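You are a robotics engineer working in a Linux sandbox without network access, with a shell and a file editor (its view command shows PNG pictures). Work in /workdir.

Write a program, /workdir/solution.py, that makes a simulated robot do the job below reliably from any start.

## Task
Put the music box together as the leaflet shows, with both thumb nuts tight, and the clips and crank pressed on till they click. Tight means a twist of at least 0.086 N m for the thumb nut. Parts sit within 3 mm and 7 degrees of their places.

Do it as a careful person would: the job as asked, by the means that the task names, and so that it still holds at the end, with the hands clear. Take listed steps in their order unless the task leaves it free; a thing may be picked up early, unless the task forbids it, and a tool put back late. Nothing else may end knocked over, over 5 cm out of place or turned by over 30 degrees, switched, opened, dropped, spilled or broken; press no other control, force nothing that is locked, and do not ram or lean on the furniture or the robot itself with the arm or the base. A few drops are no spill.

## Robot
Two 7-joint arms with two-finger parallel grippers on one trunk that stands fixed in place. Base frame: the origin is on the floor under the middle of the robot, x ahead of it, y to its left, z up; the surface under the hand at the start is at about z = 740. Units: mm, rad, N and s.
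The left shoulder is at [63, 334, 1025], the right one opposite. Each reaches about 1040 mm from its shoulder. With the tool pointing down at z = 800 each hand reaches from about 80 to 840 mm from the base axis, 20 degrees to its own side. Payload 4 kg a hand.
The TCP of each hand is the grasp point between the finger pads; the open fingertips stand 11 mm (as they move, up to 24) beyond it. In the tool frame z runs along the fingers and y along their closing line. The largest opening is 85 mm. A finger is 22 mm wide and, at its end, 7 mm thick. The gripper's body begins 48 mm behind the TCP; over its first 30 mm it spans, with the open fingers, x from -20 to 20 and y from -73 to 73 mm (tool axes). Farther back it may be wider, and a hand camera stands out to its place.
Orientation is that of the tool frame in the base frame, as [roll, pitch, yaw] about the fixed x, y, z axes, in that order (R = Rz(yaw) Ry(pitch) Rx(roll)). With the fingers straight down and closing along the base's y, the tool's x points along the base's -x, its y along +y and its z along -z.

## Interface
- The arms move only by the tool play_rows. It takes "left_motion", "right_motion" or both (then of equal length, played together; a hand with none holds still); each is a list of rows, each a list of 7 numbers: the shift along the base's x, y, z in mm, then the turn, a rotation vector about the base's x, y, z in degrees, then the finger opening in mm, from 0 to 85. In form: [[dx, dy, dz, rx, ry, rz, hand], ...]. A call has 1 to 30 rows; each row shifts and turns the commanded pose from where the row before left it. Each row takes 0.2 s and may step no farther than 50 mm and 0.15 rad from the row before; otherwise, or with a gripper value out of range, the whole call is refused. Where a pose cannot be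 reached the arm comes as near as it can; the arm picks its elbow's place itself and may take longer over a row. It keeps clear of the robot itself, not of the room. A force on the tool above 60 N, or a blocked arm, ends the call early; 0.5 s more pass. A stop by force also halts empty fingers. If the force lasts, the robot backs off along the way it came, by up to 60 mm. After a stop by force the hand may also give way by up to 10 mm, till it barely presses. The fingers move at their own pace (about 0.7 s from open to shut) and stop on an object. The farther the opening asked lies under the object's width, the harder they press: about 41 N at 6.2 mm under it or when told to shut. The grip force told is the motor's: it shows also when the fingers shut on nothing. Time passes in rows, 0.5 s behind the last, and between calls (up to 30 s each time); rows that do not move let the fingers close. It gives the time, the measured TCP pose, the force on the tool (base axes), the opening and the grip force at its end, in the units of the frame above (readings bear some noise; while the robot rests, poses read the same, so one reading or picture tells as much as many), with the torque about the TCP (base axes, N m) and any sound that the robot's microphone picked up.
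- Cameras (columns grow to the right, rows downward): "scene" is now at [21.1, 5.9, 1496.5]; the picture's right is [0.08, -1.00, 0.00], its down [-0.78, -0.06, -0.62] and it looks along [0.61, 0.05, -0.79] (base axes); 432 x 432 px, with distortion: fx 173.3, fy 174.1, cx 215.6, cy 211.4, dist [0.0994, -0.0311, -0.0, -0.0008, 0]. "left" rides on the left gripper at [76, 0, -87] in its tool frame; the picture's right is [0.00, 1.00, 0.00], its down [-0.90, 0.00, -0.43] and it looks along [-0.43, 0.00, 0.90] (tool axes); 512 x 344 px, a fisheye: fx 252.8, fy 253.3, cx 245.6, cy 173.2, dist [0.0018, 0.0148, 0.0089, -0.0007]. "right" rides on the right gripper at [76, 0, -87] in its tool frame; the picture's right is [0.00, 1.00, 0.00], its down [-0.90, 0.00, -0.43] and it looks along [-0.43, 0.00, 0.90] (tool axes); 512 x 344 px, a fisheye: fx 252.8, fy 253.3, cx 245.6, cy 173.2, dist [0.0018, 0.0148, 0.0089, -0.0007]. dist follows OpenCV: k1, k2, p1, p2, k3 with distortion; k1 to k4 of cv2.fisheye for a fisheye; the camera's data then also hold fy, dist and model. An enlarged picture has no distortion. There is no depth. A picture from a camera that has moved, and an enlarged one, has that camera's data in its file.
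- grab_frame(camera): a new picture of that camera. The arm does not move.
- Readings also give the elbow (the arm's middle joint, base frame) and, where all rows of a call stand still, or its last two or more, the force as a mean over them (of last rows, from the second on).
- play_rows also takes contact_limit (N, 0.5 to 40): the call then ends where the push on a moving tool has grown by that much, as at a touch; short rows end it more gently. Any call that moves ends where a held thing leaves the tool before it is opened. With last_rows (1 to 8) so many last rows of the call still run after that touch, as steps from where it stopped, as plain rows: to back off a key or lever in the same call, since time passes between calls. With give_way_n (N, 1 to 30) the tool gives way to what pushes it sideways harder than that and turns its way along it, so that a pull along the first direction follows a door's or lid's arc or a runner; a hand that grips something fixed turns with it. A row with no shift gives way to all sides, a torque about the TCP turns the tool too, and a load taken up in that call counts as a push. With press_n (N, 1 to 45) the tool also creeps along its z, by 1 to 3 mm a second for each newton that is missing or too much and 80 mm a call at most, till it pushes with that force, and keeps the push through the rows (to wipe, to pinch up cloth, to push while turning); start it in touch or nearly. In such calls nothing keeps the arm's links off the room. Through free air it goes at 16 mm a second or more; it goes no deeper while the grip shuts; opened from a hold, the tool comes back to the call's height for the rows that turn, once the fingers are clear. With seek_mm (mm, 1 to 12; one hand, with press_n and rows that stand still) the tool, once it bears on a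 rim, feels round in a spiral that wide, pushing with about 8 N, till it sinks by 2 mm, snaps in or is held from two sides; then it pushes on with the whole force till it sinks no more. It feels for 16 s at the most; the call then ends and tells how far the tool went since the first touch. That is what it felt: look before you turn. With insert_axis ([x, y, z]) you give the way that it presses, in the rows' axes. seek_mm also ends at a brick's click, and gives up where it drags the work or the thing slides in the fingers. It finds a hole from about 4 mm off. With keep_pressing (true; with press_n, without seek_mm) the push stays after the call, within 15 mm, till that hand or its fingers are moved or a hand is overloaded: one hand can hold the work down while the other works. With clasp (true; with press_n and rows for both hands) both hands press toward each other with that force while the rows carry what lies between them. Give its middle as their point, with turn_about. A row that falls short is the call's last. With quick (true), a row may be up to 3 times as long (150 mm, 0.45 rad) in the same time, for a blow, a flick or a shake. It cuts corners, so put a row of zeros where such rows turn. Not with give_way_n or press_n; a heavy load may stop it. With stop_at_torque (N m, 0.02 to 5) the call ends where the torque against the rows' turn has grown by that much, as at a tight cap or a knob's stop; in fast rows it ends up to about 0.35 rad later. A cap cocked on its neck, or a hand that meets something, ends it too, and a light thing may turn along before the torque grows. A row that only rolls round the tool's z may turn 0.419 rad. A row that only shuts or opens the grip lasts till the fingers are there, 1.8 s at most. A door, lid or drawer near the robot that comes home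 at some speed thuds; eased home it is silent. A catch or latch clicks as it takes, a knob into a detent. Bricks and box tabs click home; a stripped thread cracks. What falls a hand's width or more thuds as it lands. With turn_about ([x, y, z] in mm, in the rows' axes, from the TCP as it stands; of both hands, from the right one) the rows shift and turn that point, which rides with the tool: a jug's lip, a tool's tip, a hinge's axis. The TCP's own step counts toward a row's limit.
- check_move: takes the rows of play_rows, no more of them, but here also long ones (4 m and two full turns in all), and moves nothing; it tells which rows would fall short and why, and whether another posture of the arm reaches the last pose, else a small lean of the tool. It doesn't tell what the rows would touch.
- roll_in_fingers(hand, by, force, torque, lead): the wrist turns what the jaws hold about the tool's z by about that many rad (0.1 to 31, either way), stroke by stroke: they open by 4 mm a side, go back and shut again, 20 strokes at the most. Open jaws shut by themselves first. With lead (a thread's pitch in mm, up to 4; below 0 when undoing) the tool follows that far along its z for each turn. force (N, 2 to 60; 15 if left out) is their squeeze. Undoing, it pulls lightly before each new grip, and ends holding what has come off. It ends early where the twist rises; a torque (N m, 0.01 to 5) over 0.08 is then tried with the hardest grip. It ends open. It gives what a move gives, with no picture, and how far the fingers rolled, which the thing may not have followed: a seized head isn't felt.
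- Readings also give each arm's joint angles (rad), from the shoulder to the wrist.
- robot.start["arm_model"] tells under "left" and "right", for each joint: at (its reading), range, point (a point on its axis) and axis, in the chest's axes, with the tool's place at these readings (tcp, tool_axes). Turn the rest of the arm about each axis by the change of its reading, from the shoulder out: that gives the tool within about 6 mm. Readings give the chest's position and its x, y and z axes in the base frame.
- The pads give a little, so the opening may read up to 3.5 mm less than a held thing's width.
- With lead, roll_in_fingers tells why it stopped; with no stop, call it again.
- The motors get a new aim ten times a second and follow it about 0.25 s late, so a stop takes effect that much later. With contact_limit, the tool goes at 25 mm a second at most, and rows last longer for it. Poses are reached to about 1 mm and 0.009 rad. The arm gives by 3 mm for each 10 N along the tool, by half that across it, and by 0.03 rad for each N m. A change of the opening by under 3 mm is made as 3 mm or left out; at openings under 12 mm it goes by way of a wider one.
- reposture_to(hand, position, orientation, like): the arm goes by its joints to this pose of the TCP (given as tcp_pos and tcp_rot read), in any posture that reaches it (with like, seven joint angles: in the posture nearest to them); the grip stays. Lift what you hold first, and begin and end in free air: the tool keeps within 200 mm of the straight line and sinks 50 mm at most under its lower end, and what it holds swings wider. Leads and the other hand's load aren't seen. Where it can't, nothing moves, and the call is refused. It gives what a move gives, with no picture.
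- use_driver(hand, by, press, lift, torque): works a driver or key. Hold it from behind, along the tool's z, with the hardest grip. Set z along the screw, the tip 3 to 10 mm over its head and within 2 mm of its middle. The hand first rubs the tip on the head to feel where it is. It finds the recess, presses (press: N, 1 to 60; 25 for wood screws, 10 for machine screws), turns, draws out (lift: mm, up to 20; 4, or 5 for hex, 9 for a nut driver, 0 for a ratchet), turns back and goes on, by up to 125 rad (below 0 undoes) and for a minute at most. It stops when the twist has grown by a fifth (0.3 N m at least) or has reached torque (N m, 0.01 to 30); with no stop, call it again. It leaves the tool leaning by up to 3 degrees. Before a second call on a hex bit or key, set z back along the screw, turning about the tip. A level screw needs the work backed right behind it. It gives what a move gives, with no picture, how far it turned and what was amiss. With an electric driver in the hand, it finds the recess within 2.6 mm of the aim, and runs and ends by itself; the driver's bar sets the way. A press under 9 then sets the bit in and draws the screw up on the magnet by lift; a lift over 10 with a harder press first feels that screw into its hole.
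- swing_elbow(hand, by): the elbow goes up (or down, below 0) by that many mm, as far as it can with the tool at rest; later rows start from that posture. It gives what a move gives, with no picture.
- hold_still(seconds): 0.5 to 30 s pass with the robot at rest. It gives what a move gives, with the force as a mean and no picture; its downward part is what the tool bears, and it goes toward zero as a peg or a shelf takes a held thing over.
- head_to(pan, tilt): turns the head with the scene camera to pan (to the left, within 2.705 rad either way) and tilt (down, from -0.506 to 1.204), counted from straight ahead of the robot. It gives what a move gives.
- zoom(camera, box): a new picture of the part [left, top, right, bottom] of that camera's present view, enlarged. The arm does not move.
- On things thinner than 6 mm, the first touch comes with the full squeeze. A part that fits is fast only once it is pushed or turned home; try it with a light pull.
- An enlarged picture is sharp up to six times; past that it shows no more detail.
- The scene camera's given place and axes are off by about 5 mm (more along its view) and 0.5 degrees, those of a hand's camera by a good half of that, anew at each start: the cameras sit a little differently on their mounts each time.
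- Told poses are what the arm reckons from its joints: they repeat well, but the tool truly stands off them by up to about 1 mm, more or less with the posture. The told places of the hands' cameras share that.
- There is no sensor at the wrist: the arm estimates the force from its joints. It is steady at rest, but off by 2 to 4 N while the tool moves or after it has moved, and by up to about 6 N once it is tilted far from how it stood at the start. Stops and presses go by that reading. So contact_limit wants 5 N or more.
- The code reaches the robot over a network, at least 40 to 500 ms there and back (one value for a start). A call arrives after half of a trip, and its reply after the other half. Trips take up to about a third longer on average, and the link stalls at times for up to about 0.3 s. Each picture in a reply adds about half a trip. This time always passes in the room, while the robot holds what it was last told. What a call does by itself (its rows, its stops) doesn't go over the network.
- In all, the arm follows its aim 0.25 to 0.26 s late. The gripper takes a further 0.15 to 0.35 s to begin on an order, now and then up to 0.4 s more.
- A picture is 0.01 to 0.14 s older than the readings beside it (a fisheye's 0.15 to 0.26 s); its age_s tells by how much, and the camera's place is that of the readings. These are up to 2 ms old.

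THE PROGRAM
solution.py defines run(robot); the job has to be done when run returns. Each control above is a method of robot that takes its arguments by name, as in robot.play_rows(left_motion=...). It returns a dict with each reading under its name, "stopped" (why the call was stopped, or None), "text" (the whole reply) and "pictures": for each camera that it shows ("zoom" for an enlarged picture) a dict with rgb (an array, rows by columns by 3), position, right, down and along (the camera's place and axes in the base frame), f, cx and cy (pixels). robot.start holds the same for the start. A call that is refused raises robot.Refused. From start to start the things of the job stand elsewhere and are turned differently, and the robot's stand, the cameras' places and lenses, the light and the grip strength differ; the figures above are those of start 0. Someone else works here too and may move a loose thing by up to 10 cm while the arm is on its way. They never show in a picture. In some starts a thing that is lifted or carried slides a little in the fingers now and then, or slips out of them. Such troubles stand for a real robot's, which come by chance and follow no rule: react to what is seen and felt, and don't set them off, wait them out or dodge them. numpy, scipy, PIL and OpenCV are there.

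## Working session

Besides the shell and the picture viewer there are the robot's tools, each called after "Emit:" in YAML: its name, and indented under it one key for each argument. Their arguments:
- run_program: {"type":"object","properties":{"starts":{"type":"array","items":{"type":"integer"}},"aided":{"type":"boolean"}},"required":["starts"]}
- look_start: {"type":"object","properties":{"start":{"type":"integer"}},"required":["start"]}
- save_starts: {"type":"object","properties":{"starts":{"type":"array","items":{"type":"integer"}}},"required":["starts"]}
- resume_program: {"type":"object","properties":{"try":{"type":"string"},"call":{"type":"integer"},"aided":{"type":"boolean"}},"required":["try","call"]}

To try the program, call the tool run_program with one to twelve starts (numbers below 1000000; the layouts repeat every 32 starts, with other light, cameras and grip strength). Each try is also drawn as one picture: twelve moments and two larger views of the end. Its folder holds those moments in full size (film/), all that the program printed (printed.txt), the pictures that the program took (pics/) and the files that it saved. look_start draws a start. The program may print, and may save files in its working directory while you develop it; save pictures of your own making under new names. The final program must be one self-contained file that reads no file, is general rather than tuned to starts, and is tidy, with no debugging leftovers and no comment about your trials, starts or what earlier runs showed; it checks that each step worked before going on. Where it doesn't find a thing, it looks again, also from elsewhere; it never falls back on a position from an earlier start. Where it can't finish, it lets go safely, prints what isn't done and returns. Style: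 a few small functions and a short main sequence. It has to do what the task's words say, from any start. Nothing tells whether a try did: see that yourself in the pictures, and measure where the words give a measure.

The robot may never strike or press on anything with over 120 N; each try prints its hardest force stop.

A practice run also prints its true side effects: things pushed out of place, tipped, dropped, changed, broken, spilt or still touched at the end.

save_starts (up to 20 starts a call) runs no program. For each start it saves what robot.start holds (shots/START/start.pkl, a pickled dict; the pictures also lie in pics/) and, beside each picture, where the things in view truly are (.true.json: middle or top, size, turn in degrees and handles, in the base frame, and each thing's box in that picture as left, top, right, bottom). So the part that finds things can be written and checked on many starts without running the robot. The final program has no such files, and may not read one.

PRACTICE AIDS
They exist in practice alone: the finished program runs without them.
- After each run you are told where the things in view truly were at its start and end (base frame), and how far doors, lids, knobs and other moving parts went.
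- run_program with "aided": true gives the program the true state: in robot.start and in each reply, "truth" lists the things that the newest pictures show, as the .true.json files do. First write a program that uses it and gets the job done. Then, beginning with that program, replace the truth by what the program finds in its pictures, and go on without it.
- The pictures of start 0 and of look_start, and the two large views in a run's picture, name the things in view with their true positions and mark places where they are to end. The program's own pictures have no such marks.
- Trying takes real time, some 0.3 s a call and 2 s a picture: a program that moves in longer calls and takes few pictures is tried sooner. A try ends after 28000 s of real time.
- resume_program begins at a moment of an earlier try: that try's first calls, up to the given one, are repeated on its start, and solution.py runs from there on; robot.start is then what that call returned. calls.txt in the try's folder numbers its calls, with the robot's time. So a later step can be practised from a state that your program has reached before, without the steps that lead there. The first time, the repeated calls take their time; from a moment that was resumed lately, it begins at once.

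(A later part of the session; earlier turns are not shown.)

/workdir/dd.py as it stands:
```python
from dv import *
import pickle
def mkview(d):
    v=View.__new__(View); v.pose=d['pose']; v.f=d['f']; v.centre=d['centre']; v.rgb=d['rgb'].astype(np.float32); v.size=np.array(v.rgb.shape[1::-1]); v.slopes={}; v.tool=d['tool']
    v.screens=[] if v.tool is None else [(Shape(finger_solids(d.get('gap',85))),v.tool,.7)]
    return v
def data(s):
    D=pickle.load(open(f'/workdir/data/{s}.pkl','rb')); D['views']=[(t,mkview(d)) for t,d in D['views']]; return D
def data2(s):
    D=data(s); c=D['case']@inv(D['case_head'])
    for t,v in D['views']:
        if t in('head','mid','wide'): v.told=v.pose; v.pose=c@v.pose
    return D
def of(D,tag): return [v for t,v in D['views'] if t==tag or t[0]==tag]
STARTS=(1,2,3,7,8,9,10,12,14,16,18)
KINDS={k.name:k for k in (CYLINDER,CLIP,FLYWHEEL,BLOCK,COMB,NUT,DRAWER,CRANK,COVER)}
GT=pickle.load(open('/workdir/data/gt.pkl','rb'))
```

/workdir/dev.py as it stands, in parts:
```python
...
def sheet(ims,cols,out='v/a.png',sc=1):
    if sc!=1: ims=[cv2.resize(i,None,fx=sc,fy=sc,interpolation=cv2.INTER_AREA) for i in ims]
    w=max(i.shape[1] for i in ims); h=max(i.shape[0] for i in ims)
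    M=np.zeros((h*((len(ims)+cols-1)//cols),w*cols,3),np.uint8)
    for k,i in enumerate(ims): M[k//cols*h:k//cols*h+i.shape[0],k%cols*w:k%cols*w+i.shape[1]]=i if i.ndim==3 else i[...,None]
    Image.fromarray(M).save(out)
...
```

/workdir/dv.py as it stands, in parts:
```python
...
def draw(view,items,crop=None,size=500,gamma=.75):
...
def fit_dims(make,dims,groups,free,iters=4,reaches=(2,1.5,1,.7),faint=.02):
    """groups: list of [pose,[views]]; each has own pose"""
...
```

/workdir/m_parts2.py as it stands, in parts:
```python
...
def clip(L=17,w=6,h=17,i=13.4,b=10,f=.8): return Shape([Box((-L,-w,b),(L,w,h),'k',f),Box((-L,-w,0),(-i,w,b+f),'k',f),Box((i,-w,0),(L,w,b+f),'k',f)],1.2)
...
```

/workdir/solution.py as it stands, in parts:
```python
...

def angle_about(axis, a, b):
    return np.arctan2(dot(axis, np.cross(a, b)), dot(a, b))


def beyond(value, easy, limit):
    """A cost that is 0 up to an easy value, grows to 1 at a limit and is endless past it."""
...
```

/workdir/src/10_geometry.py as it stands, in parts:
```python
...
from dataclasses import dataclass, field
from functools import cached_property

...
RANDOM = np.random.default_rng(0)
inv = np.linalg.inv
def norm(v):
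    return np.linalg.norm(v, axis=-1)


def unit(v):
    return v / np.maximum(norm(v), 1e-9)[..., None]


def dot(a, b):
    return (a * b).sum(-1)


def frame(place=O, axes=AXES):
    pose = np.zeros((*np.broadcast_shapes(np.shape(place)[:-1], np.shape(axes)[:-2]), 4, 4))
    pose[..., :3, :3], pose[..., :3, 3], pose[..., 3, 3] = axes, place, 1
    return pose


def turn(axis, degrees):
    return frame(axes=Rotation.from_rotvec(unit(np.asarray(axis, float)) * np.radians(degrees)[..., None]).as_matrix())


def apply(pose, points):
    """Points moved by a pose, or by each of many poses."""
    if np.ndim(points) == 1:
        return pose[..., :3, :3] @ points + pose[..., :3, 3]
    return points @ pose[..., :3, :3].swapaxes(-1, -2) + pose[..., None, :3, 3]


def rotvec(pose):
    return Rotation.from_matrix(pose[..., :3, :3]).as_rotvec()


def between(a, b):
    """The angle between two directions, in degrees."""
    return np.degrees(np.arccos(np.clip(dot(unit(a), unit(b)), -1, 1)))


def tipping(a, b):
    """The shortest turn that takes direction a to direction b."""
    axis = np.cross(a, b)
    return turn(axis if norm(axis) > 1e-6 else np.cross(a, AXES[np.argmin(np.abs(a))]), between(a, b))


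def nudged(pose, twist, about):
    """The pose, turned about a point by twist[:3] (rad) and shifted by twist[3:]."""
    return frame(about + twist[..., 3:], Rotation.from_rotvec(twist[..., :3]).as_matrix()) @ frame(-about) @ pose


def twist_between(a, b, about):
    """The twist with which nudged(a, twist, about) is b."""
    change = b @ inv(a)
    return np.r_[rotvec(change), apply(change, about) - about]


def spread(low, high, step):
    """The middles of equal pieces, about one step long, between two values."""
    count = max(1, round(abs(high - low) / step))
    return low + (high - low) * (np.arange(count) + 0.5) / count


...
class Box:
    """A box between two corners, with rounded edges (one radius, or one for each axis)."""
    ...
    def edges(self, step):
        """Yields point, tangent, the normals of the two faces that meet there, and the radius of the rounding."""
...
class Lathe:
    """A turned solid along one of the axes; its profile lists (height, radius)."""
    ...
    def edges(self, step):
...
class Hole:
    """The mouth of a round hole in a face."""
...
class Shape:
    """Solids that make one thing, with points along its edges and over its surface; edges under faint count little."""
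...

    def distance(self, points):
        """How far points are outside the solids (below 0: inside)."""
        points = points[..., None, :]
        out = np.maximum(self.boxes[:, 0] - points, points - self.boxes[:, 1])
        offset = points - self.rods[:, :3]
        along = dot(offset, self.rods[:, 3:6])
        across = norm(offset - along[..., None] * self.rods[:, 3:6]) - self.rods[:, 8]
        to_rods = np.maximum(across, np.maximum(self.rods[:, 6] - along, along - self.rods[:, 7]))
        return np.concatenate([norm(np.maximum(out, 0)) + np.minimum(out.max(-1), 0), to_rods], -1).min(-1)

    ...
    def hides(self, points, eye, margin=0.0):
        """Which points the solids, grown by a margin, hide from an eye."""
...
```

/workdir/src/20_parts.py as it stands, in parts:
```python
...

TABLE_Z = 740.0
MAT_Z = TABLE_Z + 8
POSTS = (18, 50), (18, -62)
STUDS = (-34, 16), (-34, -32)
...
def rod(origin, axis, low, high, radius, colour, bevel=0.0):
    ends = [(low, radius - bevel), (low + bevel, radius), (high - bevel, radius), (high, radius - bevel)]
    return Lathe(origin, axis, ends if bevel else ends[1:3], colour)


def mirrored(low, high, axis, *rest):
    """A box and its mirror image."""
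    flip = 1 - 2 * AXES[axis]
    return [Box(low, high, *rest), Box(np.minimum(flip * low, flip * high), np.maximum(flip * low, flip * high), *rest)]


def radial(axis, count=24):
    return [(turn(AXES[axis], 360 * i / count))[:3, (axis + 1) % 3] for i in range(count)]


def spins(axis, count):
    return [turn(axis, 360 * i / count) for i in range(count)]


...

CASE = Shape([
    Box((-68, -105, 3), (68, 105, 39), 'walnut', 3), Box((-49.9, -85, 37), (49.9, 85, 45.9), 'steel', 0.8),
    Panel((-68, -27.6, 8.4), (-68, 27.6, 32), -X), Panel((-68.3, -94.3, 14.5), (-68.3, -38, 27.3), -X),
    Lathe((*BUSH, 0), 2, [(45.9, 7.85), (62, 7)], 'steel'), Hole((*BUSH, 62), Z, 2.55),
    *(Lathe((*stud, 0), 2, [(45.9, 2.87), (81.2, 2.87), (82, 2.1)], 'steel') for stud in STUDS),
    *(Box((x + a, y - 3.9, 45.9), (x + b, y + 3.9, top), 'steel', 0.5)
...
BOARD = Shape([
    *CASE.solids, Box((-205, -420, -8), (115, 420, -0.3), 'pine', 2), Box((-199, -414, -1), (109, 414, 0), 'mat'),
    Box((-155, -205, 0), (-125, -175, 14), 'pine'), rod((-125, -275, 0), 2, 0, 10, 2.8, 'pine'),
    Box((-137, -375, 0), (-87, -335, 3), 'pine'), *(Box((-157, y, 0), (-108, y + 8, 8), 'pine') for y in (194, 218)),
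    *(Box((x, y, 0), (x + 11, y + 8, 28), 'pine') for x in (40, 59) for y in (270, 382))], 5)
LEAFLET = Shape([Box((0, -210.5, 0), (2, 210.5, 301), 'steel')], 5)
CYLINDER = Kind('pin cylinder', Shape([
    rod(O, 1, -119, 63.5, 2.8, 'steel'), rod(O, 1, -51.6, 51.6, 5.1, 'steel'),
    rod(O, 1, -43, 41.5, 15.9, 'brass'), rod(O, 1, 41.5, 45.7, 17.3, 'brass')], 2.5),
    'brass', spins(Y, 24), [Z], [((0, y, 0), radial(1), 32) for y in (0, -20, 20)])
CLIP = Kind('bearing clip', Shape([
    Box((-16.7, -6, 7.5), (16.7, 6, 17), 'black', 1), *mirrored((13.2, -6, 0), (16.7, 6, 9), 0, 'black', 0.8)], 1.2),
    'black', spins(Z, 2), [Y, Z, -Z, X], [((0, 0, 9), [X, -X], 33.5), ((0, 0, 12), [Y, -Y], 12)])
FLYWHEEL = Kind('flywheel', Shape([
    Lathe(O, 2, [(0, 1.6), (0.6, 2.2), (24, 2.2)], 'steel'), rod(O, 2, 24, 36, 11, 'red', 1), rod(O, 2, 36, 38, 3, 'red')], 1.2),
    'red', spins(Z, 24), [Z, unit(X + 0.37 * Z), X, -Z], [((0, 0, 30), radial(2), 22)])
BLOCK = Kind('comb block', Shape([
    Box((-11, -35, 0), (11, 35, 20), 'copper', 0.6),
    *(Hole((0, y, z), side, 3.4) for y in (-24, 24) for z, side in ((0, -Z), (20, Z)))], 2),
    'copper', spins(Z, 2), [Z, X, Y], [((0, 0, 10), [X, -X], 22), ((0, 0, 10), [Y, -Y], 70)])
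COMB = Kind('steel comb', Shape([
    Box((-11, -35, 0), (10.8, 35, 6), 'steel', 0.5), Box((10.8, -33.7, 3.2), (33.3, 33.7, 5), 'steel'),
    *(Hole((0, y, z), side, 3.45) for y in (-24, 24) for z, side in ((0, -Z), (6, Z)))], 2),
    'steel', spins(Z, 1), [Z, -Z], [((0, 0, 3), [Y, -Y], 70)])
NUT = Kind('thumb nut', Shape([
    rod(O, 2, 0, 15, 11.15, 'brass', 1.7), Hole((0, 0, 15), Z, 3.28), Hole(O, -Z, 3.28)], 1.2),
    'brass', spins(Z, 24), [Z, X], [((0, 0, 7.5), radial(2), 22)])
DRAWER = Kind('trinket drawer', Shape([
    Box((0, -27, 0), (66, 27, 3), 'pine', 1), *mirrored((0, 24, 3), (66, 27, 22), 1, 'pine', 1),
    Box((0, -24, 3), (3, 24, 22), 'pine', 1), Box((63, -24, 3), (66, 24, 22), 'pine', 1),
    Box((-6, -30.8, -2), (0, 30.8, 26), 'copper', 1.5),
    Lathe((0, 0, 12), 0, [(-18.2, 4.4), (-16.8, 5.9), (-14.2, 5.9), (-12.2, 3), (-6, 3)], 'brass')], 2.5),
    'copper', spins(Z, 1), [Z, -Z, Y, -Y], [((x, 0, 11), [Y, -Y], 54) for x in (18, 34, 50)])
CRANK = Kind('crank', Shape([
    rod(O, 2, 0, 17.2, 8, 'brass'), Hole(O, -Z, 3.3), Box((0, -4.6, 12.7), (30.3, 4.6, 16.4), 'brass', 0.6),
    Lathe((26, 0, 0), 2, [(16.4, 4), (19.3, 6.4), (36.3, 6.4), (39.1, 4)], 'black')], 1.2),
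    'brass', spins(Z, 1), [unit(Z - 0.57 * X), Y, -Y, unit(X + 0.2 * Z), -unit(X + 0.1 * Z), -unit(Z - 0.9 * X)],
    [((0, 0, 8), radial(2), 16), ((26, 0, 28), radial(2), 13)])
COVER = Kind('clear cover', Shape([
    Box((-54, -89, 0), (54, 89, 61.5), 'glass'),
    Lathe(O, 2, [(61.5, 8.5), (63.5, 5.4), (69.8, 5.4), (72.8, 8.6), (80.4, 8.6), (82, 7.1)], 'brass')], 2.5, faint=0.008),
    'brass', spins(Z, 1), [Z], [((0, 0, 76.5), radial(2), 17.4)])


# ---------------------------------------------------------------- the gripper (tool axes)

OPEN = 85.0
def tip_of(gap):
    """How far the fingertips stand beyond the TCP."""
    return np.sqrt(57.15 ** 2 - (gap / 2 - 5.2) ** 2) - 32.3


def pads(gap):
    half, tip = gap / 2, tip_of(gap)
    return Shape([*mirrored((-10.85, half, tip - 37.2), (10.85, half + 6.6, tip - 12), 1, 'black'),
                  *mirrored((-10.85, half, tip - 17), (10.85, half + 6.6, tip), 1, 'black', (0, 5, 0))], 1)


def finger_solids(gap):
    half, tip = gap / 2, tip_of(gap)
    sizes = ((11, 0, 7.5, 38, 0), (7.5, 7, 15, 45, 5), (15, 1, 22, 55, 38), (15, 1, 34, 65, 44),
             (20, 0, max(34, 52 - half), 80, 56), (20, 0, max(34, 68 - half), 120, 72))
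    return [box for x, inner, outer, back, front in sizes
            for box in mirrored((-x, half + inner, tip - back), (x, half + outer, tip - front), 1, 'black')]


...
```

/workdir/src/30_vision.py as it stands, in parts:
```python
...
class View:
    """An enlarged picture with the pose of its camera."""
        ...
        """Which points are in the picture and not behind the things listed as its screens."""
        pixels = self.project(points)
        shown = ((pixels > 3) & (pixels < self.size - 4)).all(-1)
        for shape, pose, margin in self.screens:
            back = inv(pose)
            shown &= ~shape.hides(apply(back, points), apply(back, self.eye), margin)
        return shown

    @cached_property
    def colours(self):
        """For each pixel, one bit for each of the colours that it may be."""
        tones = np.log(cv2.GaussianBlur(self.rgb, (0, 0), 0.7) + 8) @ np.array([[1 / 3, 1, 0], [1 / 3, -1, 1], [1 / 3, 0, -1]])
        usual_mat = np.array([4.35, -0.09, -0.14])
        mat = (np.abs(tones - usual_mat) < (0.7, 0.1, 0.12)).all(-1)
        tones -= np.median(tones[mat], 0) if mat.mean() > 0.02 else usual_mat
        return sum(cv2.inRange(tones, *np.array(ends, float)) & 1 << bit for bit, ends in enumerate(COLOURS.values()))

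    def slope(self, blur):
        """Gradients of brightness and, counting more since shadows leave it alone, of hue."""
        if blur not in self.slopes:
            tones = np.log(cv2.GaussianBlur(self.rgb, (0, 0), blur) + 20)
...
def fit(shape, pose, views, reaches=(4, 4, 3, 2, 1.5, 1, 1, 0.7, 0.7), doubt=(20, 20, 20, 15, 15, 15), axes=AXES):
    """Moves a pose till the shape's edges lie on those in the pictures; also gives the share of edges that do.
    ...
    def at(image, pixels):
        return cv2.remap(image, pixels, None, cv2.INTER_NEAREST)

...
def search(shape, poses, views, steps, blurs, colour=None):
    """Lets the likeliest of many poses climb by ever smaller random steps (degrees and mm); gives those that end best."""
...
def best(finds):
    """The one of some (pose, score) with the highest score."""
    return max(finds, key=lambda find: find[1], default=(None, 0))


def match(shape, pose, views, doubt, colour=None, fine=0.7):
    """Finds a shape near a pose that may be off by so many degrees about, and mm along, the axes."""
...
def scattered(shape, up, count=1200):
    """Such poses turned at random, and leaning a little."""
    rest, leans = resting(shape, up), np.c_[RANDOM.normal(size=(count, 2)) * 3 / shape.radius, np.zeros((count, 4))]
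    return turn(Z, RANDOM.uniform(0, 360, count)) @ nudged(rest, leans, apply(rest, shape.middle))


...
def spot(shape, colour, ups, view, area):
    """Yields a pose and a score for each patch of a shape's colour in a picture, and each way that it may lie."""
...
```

```bash
cd /workdir && python3 - <<'E'
p='src/10_geometry.py'; s=open(p).read()
s=s.replace("from functools import cached_property","from functools import cache, cached_property")
s=s.replace('''def spread(''','''def apart(a, b):
    """By how many degrees two poses are turned against each other."""
    return np.degrees(np.arccos(np.clip(((a * b)[..., :3, :3].sum((-1, -2)) - 1) / 2, -1, 1)))


def raised(pose, height):
    return frame(np.multiply.outer(height, Z)) @ pose


def beyond(value, easy, limit):
    """A cost that is 0 up to an easy value, grows to 1 at a limit and is endless past it."""
    share = np.maximum((value - easy) / (limit - easy), 0)
    return np.where(share > 1, np.inf, share ** 2)


def spread(''')
open(p,'w').write(s)
p='src/20_parts.py'; s=open(p).read()
a=s.index("def radial("); b=s.index("CASE = Shape")
s=s[:a]+'''def spins(count):
    return turn(Z, np.arange(count) * 360 / count)


def flipped(turns):
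    return np.concatenate([turns, turn(X, 180) @ turns])


@dataclass(eq=False)
class Kind:
    """One kind of part."""
    name: str
    shape: Shape
    colour: str             # the colour that it is spotted by
    twins: np.ndarray       # turns about its origin that make no difference
    ups: list               # its directions that may point up when it lies still; it is set down on the first
    pinches: list           # the ways to take it: middle, closing lines, width
    axis: np.ndarray = None  # what it is round about

    def like(self, pose, other):
        """Of the poses that look the same as one, that which is turned most like another."""
        pose = (pose @ self.twins)[np.argmin(apart(pose @ self.twins, other))]
        if self.axis is None:
            return pose
        return frame(pose[:3, 3], (tipping(other[:3, :3] @ self.axis, pose[:3, :3] @ self.axis) @ other)[:3, :3])


'''+s[b:]
a=s.index("CYLINDER = Kind"); b=s.index("# ---------------------------------------------------------------- the gripper")
s=s[:a]+'''CYLINDER = Kind('pin cylinder', Shape([
    rod(O, 1, -118.5, 63, 2.8, 'steel'), rod(O, 1, -51.4, 51.4, 5.1, 'steel'),
    rod(O, 1, -42.8, 41.3, 15.8, 'brass'), rod(O, 1, 41.3, 45.5, 17.2, 'brass')], 2.5),
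    'brass', spins(1), [Z], [((0, y, 0), [X, -X], 31.5) for y in (0, -15, 15)], Y)
CLIP = Kind('bearing clip', Shape([
    Box((-16.7, -6, 7.5), (16.7, 6, 17), 'black', 1), *mirrored((13.2, -6, 0), (16.7, 6, 9), 0, 'black', 0.8)], 1.2),
    'black', spins(2), [Y, Z, -Z, X], [((0, 0, 9), [X], 33.4), ((0, 0, 12), [Y], 12), ((0, 0, 12.25), [Z, -Z], 9.5)])
FLYWHEEL = Kind('flywheel', Shape([
    Lathe(O, 2, [(0, 1.6), (0.6, 2.2), (24, 2.2)], 'steel'), rod(O, 2, 24, 36, 11, 'red', 1), rod(O, 2, 36, 38, 3, 'red')], 1.2),
    'red', spins(24), [unit(X + 0.37 * Z), Z, X, -Z], [((0, 0, 30), [Y], 22)], Z)
BLOCK = Kind('comb block', Shape([
    Box((-11, -35, -10), (11, 35, 10), 'copper', 0.6), *(Hole(y * Y + 10 * side, side, 3.4) for y in (-24, 24) for side in (Z, -Z))], 2),
    'copper', flipped(spins(2)), [Z, X, Y], [(O, [X], 22), (15 * Y, [X], 22), (O, [Y], 70)])
COMB = Kind('steel comb', Shape([
    Box((-11, -35, 0), (10.8, 35, 6), 'steel', 0.5), Box((10.8, -33.7, 3.2), (33.3, 33.7, 5), 'steel'),
    *(Hole((0, y, z), side, 3.45) for y in (-24, 24) for z, side in ((0, -Z), (6, Z)))], 2),
    'steel', spins(1), [Z, -Z], [((0, 0, 3), [Y, -Y], 70)])
NUT = Kind('thumb nut', Shape([rod(O, 2, -7.5, 7.5, 11.15, 'brass', 1.7), *(Hole(7.5 * side, side, 3.28) for side in (Z, -Z))], 1.2),
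           'brass', flipped(spins(24)), [Z, X, unit(Z + 0.6 * X)], [(O, [Y], 22.3)], Z)
DRAWER = Kind('trinket drawer', Shape([
    Box((0, -27, 0), (66, 27, 3), 'pine', 1), *mirrored((0, 24, 3), (66, 27, 22), 1, 'pine', 1),
    *(Box((x, -24, 3), (x + 3, 24, 22), 'pine', 1) for x in (0, 63)), Box((-6, -30.8, -2), (0, 30.8, 26), 'copper', 1.5),
    Lathe((0, 0, 12), 0, [(-18.2, 4.4), (-16.8, 5.9), (-14.2, 5.9), (-12.2, 3), (-6, 3)], 'brass')], 2.5),
    'copper', spins(1), [Z, -Z, Y, -Y], [((x, 0, 11), [Y, -Y], 54) for x in (16, 28, 45)])
CRANK = Kind('crank', Shape([
    rod(O, 2, 0, 17.2, 8, 'brass'), Hole(O, -Z, 3.3), Box((0, -4.6, 12.7), (30.3, 4.6, 16.4), 'brass', 0.6),
    Lathe((26, 0, 0), 2, [(16.4, 4), (19.3, 6.4), (36.3, 6.4), (39.1, 4)], 'black')], 1.2),
    'brass', spins(1), [unit(Z - 0.57 * X), Y, -Y, unit(X + 0.2 * Z), -unit(X + 0.1 * Z), -unit(Z - 0.9 * X), Z],
    [((0, 0, 8), spins(24)[:, :3, 0], 16), ((26, 0, 28), spins(24)[:, :3, 0], 12.8)])
COVER = Kind('clear cover', Shape([
    Box((-54, -89, 0), (54, 89, 61.5), 'glass'),
    Lathe(O, 2, [(61.5, 8.5), (63.5, 5.4), (69.8, 5.4), (72.8, 8.6), (80.4, 8.6), (82, 7.1)], 'brass')], 2.5, faint=0.008),
    'brass', spins(1), [Z], [((0, 0, 76.5), spins(24)[:, :3, 0], 17.2)])


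'''+s[b:]
a=s.index("def finger_solids")
s=s[:a]+'''def fingers(gap, tip):
    """The pads, and the links behind them."""
    half = gap / 2
    sizes = ((11, 0, 7.5, 38, 0), (7.5, 7, 11, 20, 5), (7.5, 7, 15, 45, 20), (15, 1, 22, 55, 38), (15, 1, 34, 65, 44),
             (20, 0, max(34, 52 - half), 80, 56), (20, 0, max(34, 68 - half), 120, 72))
    return [box for x, inner, outer, back, front in sizes
            for box in mirrored((-x, half + inner, tip - back), (x, half + outer, tip - front), 1, 'black')]


@cache
def hand_points(width, play):
    """Points on the fingers' ends, their links and the rest of the hand, when it is open round a width by some play a side."""
    solids = fingers(min(width + 2 * play, OPEN), tip_of(width))
    ends = Shape(solids[:4], 4).edges[0]
    return ends[ends[:, 2] > tip_of(width) - 30], Shape(solids[4:10], 9).edges[0], Shape(solids[10:] + BODY, 16).cloud


BODY = [Box((-20, -42, -100), (20, 42, -48), 'black'), Box((-56, -20, -122), (-20, 20, -85), 'black'),
        Box((38, -15, -130), (103, 15, -85), 'black'), Box((38, -45, -175), (85, 45, -138), 'black'),
        rod(O, 2, -220, -100, 39, 'black'), rod(O, 2, -330, -220, 58, 'black')]


'''
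s=s.replace("TABLE_Z = 740.0\nMAT_Z = TABLE_Z + 8\n","MAT_Z = 748\n")
open(p,'w').write(s)
s=open('dd.py').read().replace("Shape(finger_solids(d.get('gap',85)))","Shape(fingers(d.get('gap',85),tip_of(d.get('gap',85))))"); open('dd.py','w').write(s)
E
cat > src/40_arms.py <<'E'
# ---------------------------------------------------------------- the robot (poses in the kit's frame)

class Trouble(Exception):
    """A step did not work out."""


class Link:
    """The robot, with its latest readings."""

    def __init__(self, robot):
        self.robot, self.readings = robot, dict(robot.start)

    def call(self, name, **arguments):
        try:
            reply = getattr(self.robot, name)(**arguments)
        except self.robot.Refused as refusal:
            raise Trouble(f'{name} was refused: {refusal}') from None
        self.readings.update(reply)
        return reply


class Camera:
    def __init__(self, link, name):
        self.link, self.name, self.lens = link, name, link.robot.start['pictures'][name]
        self.base = frame(-MAT_Z * Z)   # where the robot stands, as this camera sees the kit
        self.error = frame()            # how the camera sits off its told place

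    def zoom(self, offset, half):
        """An enlarged picture; its offset from the lens's axis and its half width count in focal lengths."""
        half = np.clip(self.lens['f'] * half, 39, 168)
        centre = (self.lens['cx'], self.lens['cy']) + self.lens['f'] * offset
        centre = np.clip(centre, half, self.lens['rgb'].shape[1::-1] - half)
        reply = self.link.call('zoom', camera=self.name, box=np.r_[centre - half, centre + half].round().astype(int).tolist())
        view = View(reply['pictures']['zoom'])
        view.pose = self.base @ view.pose @ self.error
        return view


class Arm(Camera):
    def __init__(self, link, name):
        super().__init__(link, name)
        model = link.readings['arm_model'][name]
        points, axes = np.array(model['point']), np.array(model['axis'])
        limbs = np.diff([*points[1::2], model['tcp']], axis=0)
        self.shoulder, self.lengths = points[1] + link.readings['chest position'], norm(limbs)
        self.outward, self.signs = np.sign(self.shoulder[1]), np.ones(7)
        self.signs[::2] = np.sign(dot(axes[::2], np.array([Z, *limbs])))
        self.mount = inv(self.pose) @ self.base @ View(self.lens).pose
        self.gap = OPEN

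    def read(self, name):
        return self.link.readings[f'{self.name}_{name}']

    @property
    def pose(self):
        return self.base @ frame(self.read('tcp_pos'), Rotation.from_euler('xyz', self.read('tcp_rot')).as_matrix())

    @property
    def home(self):
        return self.base @ frame((330, 560 * self.outward, MAT_Z + 290)) @ turn(X, 180)

    def posture(self, tools):
        """Near enough the joint angles for tool poses, with the elbow up; and where the wrist then is."""
        upper, fore, hand = self.lengths
        tools = inv(self.base) @ tools
        along = tools[..., :3, 2]
        wrist = tools[..., :3, 3] - hand * along - self.shoulder
        span, toward = norm(wrist)[..., None], unit(wrist)
        ahead = np.clip((upper ** 2 - fore ** 2 + span ** 2) / (2 * span * upper), -0.9999, 0.9999)
        first = ahead * toward + np.sqrt(1 - ahead ** 2) * unit(Z - toward[..., 2:] * toward)
        second = unit(wrist - upper * first)
        hinges = np.cross(Z, first), np.cross(first, second), np.cross(second, along)
        joints = [angle_about(Z, Y, hinges[0]), np.radians(between(Z, first)),
                  angle_about(first, *hinges[:2]), np.radians(between(first, second)),
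                  angle_about(second, *hinges[1:]), np.radians(between(second, along)),
                  angle_about(along, hinges[2], -tools[..., :3, 1])]
        return np.stack(joints, -1) * self.signs, wrist + self.shoulder

    def strain(self, tools):
        """How awkward tool poses are for this arm; endless where they are out of its reach."""
        joints, wrist = self.posture(tools)
        joints, span, full = np.abs(joints), norm(wrist - self.shoulder), self.lengths[:2].sum()
        return (2 * beyond(span, full - 70, full - 3) + beyond(span, 360, 275) + beyond(wrist[..., 0], 300, 190)
                + beyond(joints[..., 4], 1.3, 2.5) + beyond(joints[..., 5], 1.6, 1.96) + beyond(joints[..., 5], 0.7, 0.2)
                + beyond(joints[..., 6], 1.8, 2.8) + beyond(-self.outward * wrist[..., 1], 0, 320))

    def rows(self, poses, pace):
        rows, poses = [], inv(self.base) @ np.array(poses)
        for a, b in zip(poses, poses[1:]):
            twist = twist_between(a, b, a[:3, 3])
            count = int(max(norm(twist[3:]) / pace, norm(twist[:3]) / 0.145)) + 1
            rows += [np.r_[twist[3:] / count, np.degrees(twist[:3]) / count, self.gap].tolist()] * count
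        return rows

    def play(self, *poses, pace=35, pause=0, **options):
        """Goes through poses in straight lines, at so many mm a row, and then stands for some rows."""
        rows = self.rows([self.pose, *poses], pace) + [[0.0] * 6 + [self.gap]] * pause
        for start in range(0, len(rows), 30):
            reply = self.link.call('play_rows', **{f'{self.name}_motion': rows[start:start + 30]}, **options)
            if reply['stopped']:
                break
        return reply

    def glide(self, *poses, pace=35):
        """Goes through poses in free air."""
        stopped = self.play(*poses, pace=pace, pause=1)['stopped']
        if stopped:
            raise Trouble(f'the {self.name} arm was stopped: {stopped}')

    def settle(self, tool, within=0.15):
        """Goes to a pose as exactly as the arm can."""
        for _ in range(4):
            self.glide(tool, pace=15)
            if norm((tool - self.pose)[:3, 3]) < within and apart(tool, self.pose) < within:
                break

    def set_gap(self, gap):
        self.gap = float(np.clip(gap, 0, OPEN))
        self.play(pause=3)

    def go_home(self):
        home = inv(self.base) @ self.home
        self.link.call('reposture_to', hand=self.name, position=home[:3, 3].tolist(), like=self.posture(self.home)[0].tolist(),
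                       orientation=Rotation.from_matrix(home[:3, :3]).as_euler('xyz').tolist())

    def picture(self, point, radius):
        """An enlarged picture of a ball of space."""
        sight, gap = apply(inv(self.pose @ self.mount), point), self.read('finger_gap')
        view = self.zoom(np.radians(between(sight, Z)) * unit(sight[:2]), np.arctan(radius / norm(sight)))
        view.tool = view.pose @ inv(self.mount)
        view.screens = [(Shape(fingers(gap, tip_of(gap))), view.tool, 0.7)]
        return view

    def calibrate(self):
        """Finds how the camera truly sits, from where it sees the open fingers."""
        view = self.picture(self.pose[:3, 3], 70)
        view.screens = [(Shape(mirrored((-12, 50, -60), (9, 70, 6), 1, 'black')), view.tool, 0)]
        tool, score = match(pads(self.read('finger_gap')), view.tool, [view], (0.3, 0.3, 0.3, 3.5, 3.5, 3.5), fine=0.5)
        if score < 0.62:
            raise Trouble(f'the {self.name} camera does not show the fingers clearly')
        self.error, self.mount = self.error @ inv(self.mount) @ inv(tool) @ view.pose, inv(tool) @ view.pose


E
cat > src/50_planning.py <<'E'
# ---------------------------------------------------------------- planning

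class Terrain:
    """How high things stand over each square millimetre of the table."""
    CORNER, SIZE = np.array([-350, -650]), np.array([800, 1300])

    def __init__(self, things):
        top = np.full(self.SIZE, -8, np.float32)
        points = np.vstack([apply(pose, shape.cloud) for shape, pose in things])
        np.maximum.at(top, self.cells(points), points[:, 2])
        self.tops = {0: cv2.morphologyEx(top, cv2.MORPH_CLOSE, np.ones((9, 9)))}

    def cells(self, points):
        return tuple(np.moveaxis(np.clip(points[..., :2] - self.CORNER + 0.5, 0, self.SIZE - 1).astype(int), -1, 0))

    def room(self, poses, points, margin):
        """For each pose, the least height of some points over what stands within a margin of them."""
        if margin not in self.tops:
            self.tops[margin] = cv2.dilate(self.tops[0], cv2.getStructuringElement(cv2.MORPH_ELLIPSE, (2 * margin + 1,) * 2))
        points = apply(poses, points)
        return (points[..., 2] - self.tops[margin][self.cells(points)]).min(-1)

    def effort(self, arm, tools, width, play):
        """How hard it is to come down to tool poses, open by some play round a width; endless where it can't be done."""
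        cost = beyond(between(-tools[:, :3, 2], Z), 0, 68) + beyond(np.abs(tools[:, 2, 1]), 0, 0.6)
        for height in (0, 50):
            cost[cost < np.inf] += arm.strain(raised(tools[cost < np.inf], height)) / 2
        for points, margin, least in zip(hand_points(width, play), (1, 4, 12), (0.8, 2, 8)):
            left = cost < np.inf
            cost[left] += 0.5 * beyond(self.room(tools[left], points, margin), 3 * least, least)
            cost[left] += 0.3 * (self.room(tools[left], points, 2 * margin + 2) < 0)
        return cost


@cache
def grasps_of(kind):
    """The ways to hold a kind of part: the tool's poses in its frame, the widths, and how poorly each one holds."""
    found, cloud = [], Shape(kind.shape.solids, 1.2).cloud
    settings = np.array(list(itertools.product(range(0, 360, 15), (-6, -3, 0, 3, 6), (1.5, 3, 4.5, 6, 8, 11, 15))))
    for middle, line, width in ((np.array(m), line, w) for m, lines, w in kind.pinches for line in lines):
        pinch, tip = frame(middle) @ tipping(Y, line), tip_of(width)
        tools = turn(Y, settings[:, 0]) @ frame(settings[:, 1:2] * X + (settings[:, 2:] - tip) * Z)
        points = apply(inv(pinch), cloud)
        proud = np.abs(points[:, 1]) - width / 2
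        touched, others = (apply(inv(tools), p[::len(p) // 400 + 1]) for p in (points[np.abs(proud) < 0.5], points[proud > 0.8]))
        held = ((np.abs(touched[..., 0]) < 10) & (np.abs(touched[..., 2] - tip + 19) < 18)).sum(1)
        in_way = ((np.abs(others[..., 0]) < 12.5) & (others[..., 2] < tip + 1.5)).any(1)
        cost = 1.5 * beyond(held / held[~in_way].max(initial=1), 1, 0.3) + 0.03 * np.abs(settings[:, 1])
        found += [(pinch @ tool, width, c) for tool, c in zip(tools[~in_way], cost[~in_way]) if c < np.inf]
    return tuple(map(np.array, zip(*found)))


def efforts(arm, terrain, poses, grasps, widths, play=3.5):
    """The effort of holding a part at each of some poses (rows) in each of some grasps (columns)."""
    cost = np.zeros((len(poses), len(grasps)))
    for width in set(widths):
        tools = poses[:, None] @ grasps[widths == width]
        cost[:, widths == width] = terrain.effort(arm, tools.reshape(-1, 4, 4), width, play).reshape(len(poses), -1)
    return cost


def straight(arm, start, end):
    """Poses on the straight line between two, turning the way round that the wrist allows."""
    lean = tipping(start[:3, 2], end[:3, 2])
    roll = np.degrees(angle_about(end[:3, 2], (lean @ start)[:3, 0], end[:3, 0]))
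    twist, ways = np.r_[rotvec(lean), (end - start)[:3, 3]], []
    for angle in (roll, roll - np.copysign(360, roll)):
        shares = np.linspace(0, 1, int(max(norm(twist[3:]) / 34, np.hypot(angle, apart(lean, frame())) / 8)) + 2)
        ways.append(nudged(start, shares[:, None] * twist, start[:3, 3]) @ turn(Z, shares * angle))
    return min(ways, key=lambda way: np.abs(np.unwrap(arm.posture(way)[0][:, 6])).max())


def route(arm, terrain, end, load):
    """A way for the hand, and the points of its load, up, across and down to a pose."""
    start, points = arm.pose, np.vstack([*hand_points(round(arm.read('finger_gap'), -1), 3), load])
    halfway = straight(arm, start, end)
    halfway = halfway[len(halfway) // 2]
    upright = frame(halfway[:3, 3], (tipping(halfway[:3, 2], -Z) @ halfway)[:3, :3])
    options = []
    for stops in ([], [upright], *([frame(back * X) @ pose for pose in poses]
                                   for back in (80, -80, -160) for poses in ([upright], [start, end], [start, upright, end]))):
        poses = [start, *stops, end]
        way = np.concatenate([straight(arm, a, b) for a, b in zip(poses, poses[1:])])
        lift = np.maximum(20 - terrain.room(way, points, 20), 0)
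        steps = np.maximum(np.abs(np.subtract.outer(*[np.arange(len(way))] * 2)) - 2, 0)
        way = raised(way, (lift - 12 * steps).max(1))
        strain = np.minimum(arm.strain(way), 30)
        options.append((strain.max() + strain.mean() + lift.max() / 100 + len(way) / 15, [*way, end]))
    return min(options, key=lambda option: option[0])[1]


def viewpoint(arm, terrain, screens, point, distance, shunned=()):
    """A tool pose from which, and from a little to either side of which, the hand's camera sees a point."""
    settings = np.array(list(itertools.product(range(0, 360, 45), (12, 24, 36), range(0, 360, 20)))).T
    cameras = frame(point) @ turn(Z, settings[0]) @ turn(Y, settings[1]) @ turn(Z, settings[2]) @ frame(distance * Z) @ turn(X, 172)
    tools, eyes = cameras @ inv(arm.mount), cameras[:, :3, 3]
    cost = sum(terrain.effort(arm, tools @ frame(side * Y - 25 * -Z), OPEN, 0) for side in (-STEREO, STEREO))
    cost += apart(tools, arm.pose) / 200 + np.abs(settings[1] - 24) / 30 + sum(2 * (norm(eyes - eye) < 120) for eye in shunned)
    around = point + 14 * np.array([X, Y, -X, -Y])
    for index in np.argsort(cost)[:np.sum(cost < np.inf)]:
        if not any(shape.hides(apply(inv(pose), around), apply(inv(pose), eyes[index]), 4).any() for shape, pose in screens):
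            return tools[index]
    if cost.min() == np.inf:
        raise Trouble('no camera can be brought over the place')
    return tools[np.argmin(cost + settings[1] / 10)]


E
cat > t2.py <<'E'
from dd import *
import time
for k in KINDS.values():
    t=time.time(); g,w,c=grasps_of(k); print(k.name,len(g),{x:int((w==x).sum()) for x in set(w)},'%.1fs'%(time.time()-t))
print([len(p) for p in hand_points(22,4)])
E
python3 t2.py
```

```text
pin cylinder 4010 {np.float64(31.5): 4010} 0.1s
bearing clip 1662 {np.float64(33.4): 840, np.float64(12.0): 794, np.float64(9.5): 28} 0.0s
flywheel 840 {np.int64(22): 840} 0.0s
comb block 2489 {np.int64(70): 840, np.int64(22): 1649} 0.0s
steel comb 1664 {np.int64(70): 1664} 0.0s
thumb nut 840 {np.float64(22.3): 840} 0.0s
trinket drawer 3304 {np.int64(54): 3304} 0.1s
crank 12316 {np.float64(16.0): 4738, np.float64(12.8): 7578} 0.2s
clear cover 6986 {np.float64(17.2): 6986} 0.3s
[136, 114, 606]
```

```bash
cd /workdir && python3 - <<'E'
p='src/10_geometry.py'; s=open(p).read()
s=s.replace('''def tipping(''','''def angle_about(axis, a, b):
    return np.arctan2(dot(axis, np.cross(a, b)), dot(a, b))


def tipping(''')
open(p,'w').write(s)
p='src/30_vision.py'; s=open(p).read()
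s=s.rstrip()+'''


def recognise(kind, pose, views):
    """The pose and score of a part that lies near a pose, whichever way it is turned."""
    shape, step = kind.shape, max(1.5, kind.shape.radius / 40)
    steps = np.r_[np.ones(3) * 90 * step / shape.radius, np.ones(3) * step]
    finds = [match(shape, pose, views, np.r_[steps[:3], 5, 5, 6], kind.colour)]
    for turns in [scattered(shape, up, 3000) for up in kind.ups] + [frame(axes=Rotation.random(6000, RANDOM).as_matrix())]:
        middles = apply(pose, shape.middle) + RANDOM.normal(size=(len(turns), 3)) * 4
        guesses = search(shape, frame(middles - apply(turns, shape.middle)) @ turns, views, steps,
                         step * np.array([1.6, 1.2, 0.9, 0.6, 0.4]), kind.colour)
        finds += [fit(shape, guess, views, (3, 2, 2, 1.5, 1, 0.7, 0.7)) for guess in guesses[:2]]
    found, score = best(finds)
    return best([(found, score), match(shape, found, views, steps)])


'''
open(p,'w').write(s)
E
cat > src/60_bench.py <<'E'
# ---------------------------------------------------------------- what is known of the table

STEREO = 42
TABLE = np.array([(-270, -560, -2), (230, 560, -2)])
CASE_TOP = np.array([(-75, -110, 46), (90, 110, 46)])
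KIT = {CYLINDER: 1, COMB: 1, BLOCK: 1, DRAWER: 1, COVER: 1, FLYWHEEL: 1, CRANK: 1, NUT: 2, CLIP: 2}


@dataclass(eq=False)
class Part:
    kind: Kind
    pose: np.ndarray
    fitted: bool = False

    @property
    def middle(self):
        return apply(self.pose, self.kind.shape.middle)


class Bench:
    def __init__(self, robot):
        self.link = Link(robot)
        self.head, self.arms = Camera(self.link, 'scene'), [Arm(self.link, name) for name in ('left', 'right')]
        self.fixtures, self.parts, self.mistakes = [(BOARD, frame())], [], []
        self.busy = list(self.arms)

    def things(self, but=None):
        return self.fixtures + [(part.kind.shape, part.pose) for part in self.parts if part is not but]

    def screens(self, margin, but=None):
        return [(shape.opaque, pose, margin) for shape, pose in self.things(but)]

    def clear(self, but=None):
        """Sends the arms, or all but one, aside."""
        for arm in self.busy:
            if arm is not but:
                if arm.pose[2, 3] < 150:
                    self.travel(arm, arm.home)
                arm.go_home()
        self.busy = [but] if but else []

    def travel(self, arm, tool, part=None, grasp=None):
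        load = apply(inv(grasp), part.kind.shape.cloud[::len(part.kind.shape.cloud) // 400 + 1]) if part else np.zeros((0, 3))
        arm.glide(*route(arm, Terrain(self.things(part)), tool, load))

    def head_picture(self, point, half):
        sight = apply(inv(self.head.base @ self.head_pose), point)
        return self.head.zoom(sight[:2] / sight[2], half)

    def head_pictures(self):
        return [self.head_picture((-35, y, 10), 0) for y in (420, 140, -140, -420)]

    def hand_pictures(self, arm, point, radius, but=None, shunned=()):
        """Two pictures of a ball of space, from a little apart."""
        self.clear(arm)
        distance = np.clip(1.5 * radius + 130, 235, 380)
        tool = viewpoint(arm, Terrain(self.things()), self.screens(4, but), point, distance, shunned)
        self.travel(arm, tool @ frame(-STEREO * Y))
        arm.set_gap(OPEN)
        views = [arm.picture(point, radius)]
        arm.glide(tool @ frame(STEREO * Y))
        return views + [arm.picture(point, radius)]

    def find_board(self):
        """Finds the board with the case, and the leaflet behind it, with the head."""
        self.clear()
        for pan, tilt in ((0, 0.85), (0.4, 0.8), (-0.4, 0.8)):
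            self.link.call('head_to', pan=pan, tilt=tilt)
            view = self.head.zoom(np.zeros(2), 0.72)
            self.head_pose = inv(self.head.base) @ view.pose
            case, score = best(spot(CASE, 'walnut', [Z], view, np.array([(300, -700, 0), (1100, 700, 0)])))
            if score > 0.5:
                case = frame(case[:3, 3] * (1, 1, 0), (tipping(case[:3, 2], Z) @ case)[:3, :3])
                kit, score = best(match(BOARD, case @ spin, [view], (0.3, 0.3, 2, 8, 8, 8), 'mat', 2) for spin in spins(2))
            if score > 0.55:
                self.head.base, view.pose = inv(kit) @ self.head.base, inv(kit) @ view.pose
                for arm in self.arms:
                    arm.base = inv(frame(kit[:3, 3] * (1, 1, 0), (tipping(kit[:3, 2], Z) @ kit)[:3, :3])) @ arm.base
                leaflet, score = best(spot(LEAFLET, 'steel', [turn(Y, -30)[:3, 2]], view, np.array([(120, -700, -2), (1200, 700, 0)])))
                self.fixtures += [(LEAFLET, leaflet)] if score > 0.4 else []
                return
        raise Trouble('the case is nowhere to be seen')

    def align(self, arm):
        """Finds how an arm's camera sits, and where the kit is for that arm."""
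        self.clear(arm)
        self.travel(arm, viewpoint(arm, Terrain(self.things()), [], np.array([-40, 230 * arm.outward, 0]), 300))
        arm.set_gap(OPEN)
        arm.calibrate()
        kit, score = match(CASE, frame(), self.hand_pictures(arm, 45 * Z, 135), (0.01, 0.01, 1, 7, 7, 2), 'walnut')
        if score < 0.55:
            raise Trouble(f'the {arm.name} camera does not find the case')
        arm.base = inv(frame(kit[:3, 3], (tipping(kit[:3, 2], Z) @ kit)[:3, :3])) @ arm.base

    def missing(self, kind):
        return KIT[kind] - sum(part.kind is kind for part in self.parts)

    def sort_out(self, views, area, least):
        """Takes note of the missing parts that pictures seem to show, the large ones first."""
        for kind in filter(self.missing, KIT):
            for view in views:
                view.screens = self.screens(3)
            finds = [find for view in views for find in spot(kind.shape, kind.colour, kind.ups, view, area)]
            for pose, score in sorted(finds, key=lambda find: -find[1]):
                part = Part(kind, pose)
                known = any(norm(other.middle - part.middle) < 18 for other in self.parts + self.mistakes if other.kind is kind)
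                if score > least and self.missing(kind) and not known:
                    self.parts.append(part)

    def survey(self, least=0.53):
        self.clear()
        self.sort_out(self.head_pictures(), TABLE, least)

    def inspect(self, arm, part):
        """Measures a part's pose from close by; gives the pictures."""
        views = self.hand_pictures(arm, part.middle, part.kind.shape.radius + 14, part)
        for view in views:
            view.screens += self.screens(-2, part)
        pose, score = recognise(part.kind, part.pose, views)
        if score < 0.5:
            self.parts.remove(part)
            self.mistakes.append(part)
            raise Trouble(f'the {part.kind.name} is not where it seemed to be')
        part.pose = part.kind.like(pose, frame())
        return views


E
python3 - <<'E'
p='/workdir/src/10_geometry.py'; s=open(p).read()
s=s.replace('''    def distance(self''','''    @cached_property
    def opaque(self):
        return Shape([solid for solid in self.solids if solid.colour != 'glass'])

    def distance(self''')
open(p,'w').write(s)
p='/workdir/src/50_planning.py'; s=open(p).read()
s=s.replace("eyes[index]), 4).any() for shape, pose in screens)","eyes[index]), margin).any()\n                   for shape, pose, margin in screens)")
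s=s.replace("side * Y - 25 * -Z","side * Y + 25 * Z").replace("around = point + 14 * np.array([X, Y, -X, -Y])","around = point + 12 * np.array([X, Y, -X, -Y]) + 6 * Z")
open(p,'w').write(s)
E
cat > t.py <<'E'
from dd import *
import time
for s in STARTS:
    D=data2(s); K=D['case']; V=of(D,'head'); t0=time.time()
    W=of(D,'wide')[0]; T=frame((0,0,-748)); W.pose=T@W.told
    b=best(spot(CASE,'walnut',[Z],W,np.array([(350,-400,0),(950,400,0)])))
    P=frame(b[0][:3,3]*(1,1,0),(tipping(b[0][:3,2],Z)@b[0])[:3,:3])
    b=best(match(BOARD,P@t,[W],(.3,.3,2,8,8,8),'mat',2) for t in spins(2)); T=inv(b[0])@T
    for v in V+[W]: v.pose=T@v.told
    l=best(spot(LEAFLET,'steel',[turn(Y,-30)[:3,2]],W,np.array([(120,-600,-2),(1200,600,0)])))
    B=Bench.__new__(Bench); B.fixtures=[(BOARD,frame()),(LEAFLET,l[0])]; B.parts=[]; B.mistakes=[]
    B.sort_out(V,TABLE,.53); print(s,end=' ')
    for p in B.parts:
        c=min((c for n,c,_,_ in GT[s] if n==p.kind.name),key=lambda c:norm(apply(inv(K),np.array(c))-p.middle)); views=of(D,(p.kind.name,c)); c=apply(inv(K),np.array(c))
        for v in views: v.pose=inv(K)@v.pose; v.screens=[(v.screens[0][0],inv(K)@v.tool,.7)]+B.screens(-2,p)
        q,sc=recognise(p.kind,p.pose,views); print('%s %.0f>%.0f %.2f |'%(p.kind.name[-4:],norm(c-p.middle),norm(c-apply(q,p.kind.shape.middle)),sc),end='')
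    print(len(B.parts),'%.0fs'%(time.time()-t0))
E
python3 t.py
```

```text
1 nder 11>7 0.66 |comb 11>0 0.88 |lock 3>2 0.94 |awer 7>2 0.73 |over 6>2 0.86 |heel 24>1 0.91 |rank 5>2 0.81 | nut 2>1 0.91 | nut 2>1 0.92 |clip 2>2 0.89 |clip 1>2 0.86 |11 31s
2 nder 15>5 0.68 |comb 12>2 0.88 |lock 2>1 0.95 |awer 5>1 0.74 |over 7>1 0.87 |heel 21>1 0.88 |rank 5>2 0.79 | nut 1>1 0.90 | nut 1>2 0.89 |clip 18>6 0.49 |clip 5>2 0.85 |11 29s
3 nder 13>6 0.67 |comb 12>1 0.87 |lock 4>1 0.93 |awer 5>1 0.73 |over 3>1 0.91 |heel 3>2 0.90 |rank 4>2 0.82 | nut 5>2 0.86 | nut 17>2 0.89 |clip 4>1 0.90 |clip 8>2 0.84 |11 27s
7 nder 12>6 0.62 |comb 12>1 0.87 |lock 4>1 0.97 |awer 8>1 0.79 |over 5>2 0.82 |heel 5>1 0.91 |rank 5>2 0.75 | nut 3>0 0.92 | nut 10>1 0.91 |clip 8>1 0.79 |clip 9>1 0.85 |11 28s
8 nder 13>8 0.64 |comb 11>1 0.86 |lock 3>1 0.92 |awer 5>3 0.71 |over 7>3 0.91 |heel 9>2 0.85 |rank 5>2 0.76 | nut 3>1 0.90 | nut 2>1 0.90 |clip 3>2 0.88 |clip 12>1 0.83 |11 27s
9 nder 10>6 0.62 |comb 10>1 0.88 |lock 1>2 0.93 |awer 4>1 0.72 |over 6>2 0.86 |heel 20>1 0.87 |rank 5>1 0.81 | nut 2>2 0.91 | nut 2>2 0.91 |clip 2>2 0.83 |clip 5>1 0.78 |11 27s
10 nder 12>5 0.66 |comb 11>1 0.88 |lock 3>2 0.94 |awer 3>1 0.77 |over 3>3 0.86 |heel 4>1 0.89 |rank 4>2 0.78 | nut 4>1 0.89 | nut 3>1 0.93 |clip 9>1 0.84 |clip 3>4 0.84 |11 28s
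12 nder 14>7 0.61 |comb 12>1 0.86 |lock 4>2 0.94 |awer 6>5 0.72 |over 4>2 0.85 |heel 20>2 0.89 |rank 5>1 0.79 | nut 4>2 0.90 | nut 4>2 0.89 |clip 4>2 0.89 |clip 11>2 0.79 |11 28s
14 nder 12>5 0.68 |comb 10>0 0.89 |lock 5>1 0.93 |awer 7>1 0.76 |over 4>1 0.86 |heel 23>3 0.76 |rank 6>2 0.82 | nut 3>0 0.91 | nut 2>1 0.92 |clip 4>1 0.94 |clip 5>1 0.84 |11 28s
16 nder 16>5 0.65 |comb 12>1 0.84 |lock 5>1 0.95 |awer 6>1 0.80 |over 5>1 0.85 |heel 2>2 0.82 |rank 4>2 0.85 | nut 2>1 0.91 | nut 7>1 0.89 |clip 10>1 0.87 |clip 10>1 0.94 |11 28s
18 nder 12>12 0.73 |comb 11>1 0.87 |lock 4>1 0.90 |awer 10>0 0.75 |over 5>2 0.83 |rank 5>2 0.83 | nut 2>1 0.92 | nut 2>2 0.93 |clip 3>2 0.91 |clip 3>1 0.91 |10 26s
```

```bash
cd /workdir && cat > m_cyl.py <<'E'
from dd import *
def cyl(a=-118.5,b=63,r=2.8,c=51.4,rc=5.1,d0=-42.8,d1=41.3,rd=15.8,g=45.5,rg=17.2,w=15,y0=52,y1=60,top=4,s=3.5):
    return Shape([rod(O,1,a,b,r,'steel'),rod(O,1,-c,c,rc,'steel'),rod(O,1,d0,d1,rd,'brass'),rod(O,1,d1,g,rg,'brass'),
      *(q for x0,x1,t in ((-w,-s,top),(-s,s,-3),(s,w,top)) for q in mirrored((x0,y0,-24),(x1,y1,t),1,'pine',.5))],2.5)
import inspect
def dflt(f): return {k:float(v.default) for k,v in inspect.signature(f).parameters.items()}
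G=[]
for s in STARTS:
    D=data2(s); G.append([fit(cyl(),D['case']@frame((55,330,24)),of(D,'pin cylinder'),doubt=(.1,.1,1,3,3,.1))[0],of(D,'pin cylinder')+of(D,'over')[:1]])
print([t['size'] for t in D['truth'] if t['name'] in('pin cylinder','trinket drawer')])
d=fit_dims(cyl,dflt(cyl),G,[k for k in dflt(cyl)],reaches=(2,1.5,1,1))
print(np.array([g[0][2,3]-748 for g in G]))
ims=[draw(G[i][1][0],[(cyl(**d),G[i][0])],1.05,800) for i in (0,10)]
def drw(w=27,l=66,h=22,t=3,t0=3,fl=3,pw=30.8,p0=-2,p1=26,pt=-6,f=1,pf=1.5):
    return Shape([Box((0, -w, 0), (l, w, fl), 'pine', f), *mirrored((0, w-t, fl), (l, w, h), 1, 'pine', f),
    Box((0, t-w, fl), (t0, w-t, h), 'pine', f),Box((l-t, t-w, fl), (l, w-t, h), 'pine', f), Box((pt, -pw, p0), (0, pw, p1), 'copper', pf),DRAWER.shape.solids[-1]],2.5)
G=[[p,of(data2(s),n)] for s in STARTS for n,c,p,sc in GT[s] if 'drawer' in n]
d=fit_dims(drw,dflt(drw),G,list(dflt(drw)),reaches=(2,1.5,1,1))
ims+=[draw(G[i][1][0],[(drw(**d),G[i][0])],1.15,800) for i in (0,7)]
sheet(ims,2)
E
python3 m_cyl.py
```

```text
[[34.0, 34.0, 183.0], [62.0, 84.0, 28.0]]
a=-119.00(0.09) b=64.39(0.05) r=2.53(0.01) c=51.57(0.06) rc=5.28(0.03) d0=-42.34(0.04) d1=43.67(0.04) rd=15.53(0.01) g=45.75(0.09) rg=18.27(0.07) w=15.13(0.02) y0=51.90(0.04) y1=60.35(0.04) top=4.00(0.09) s=4.33(0.03) 
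scores [0.72 0.74 0.73 0.7  0.73 0.73 0.75 0.7  0.73 0.74 0.73]
[23.3  25.53 24.41 23.64 24.11 24.49 23.46 23.   23.82 23.75 23.45]
w=27.17(0.03) l=65.69(0.08) h=22.08(0.08) t=3.07(0.04) t0=2.64(0.04) fl=2.32(0.10) pw=31.08(0.05) p0=-2.04(0.23) p1=26.70(0.09) pt=-6.61(0.05) f=1.44(0.09) pf=2.60(0.12) 
scores [0.73 0.77 0.78 0.8  0.73 0.77 0.74 0.6  0.7  0.8  0.76]
```

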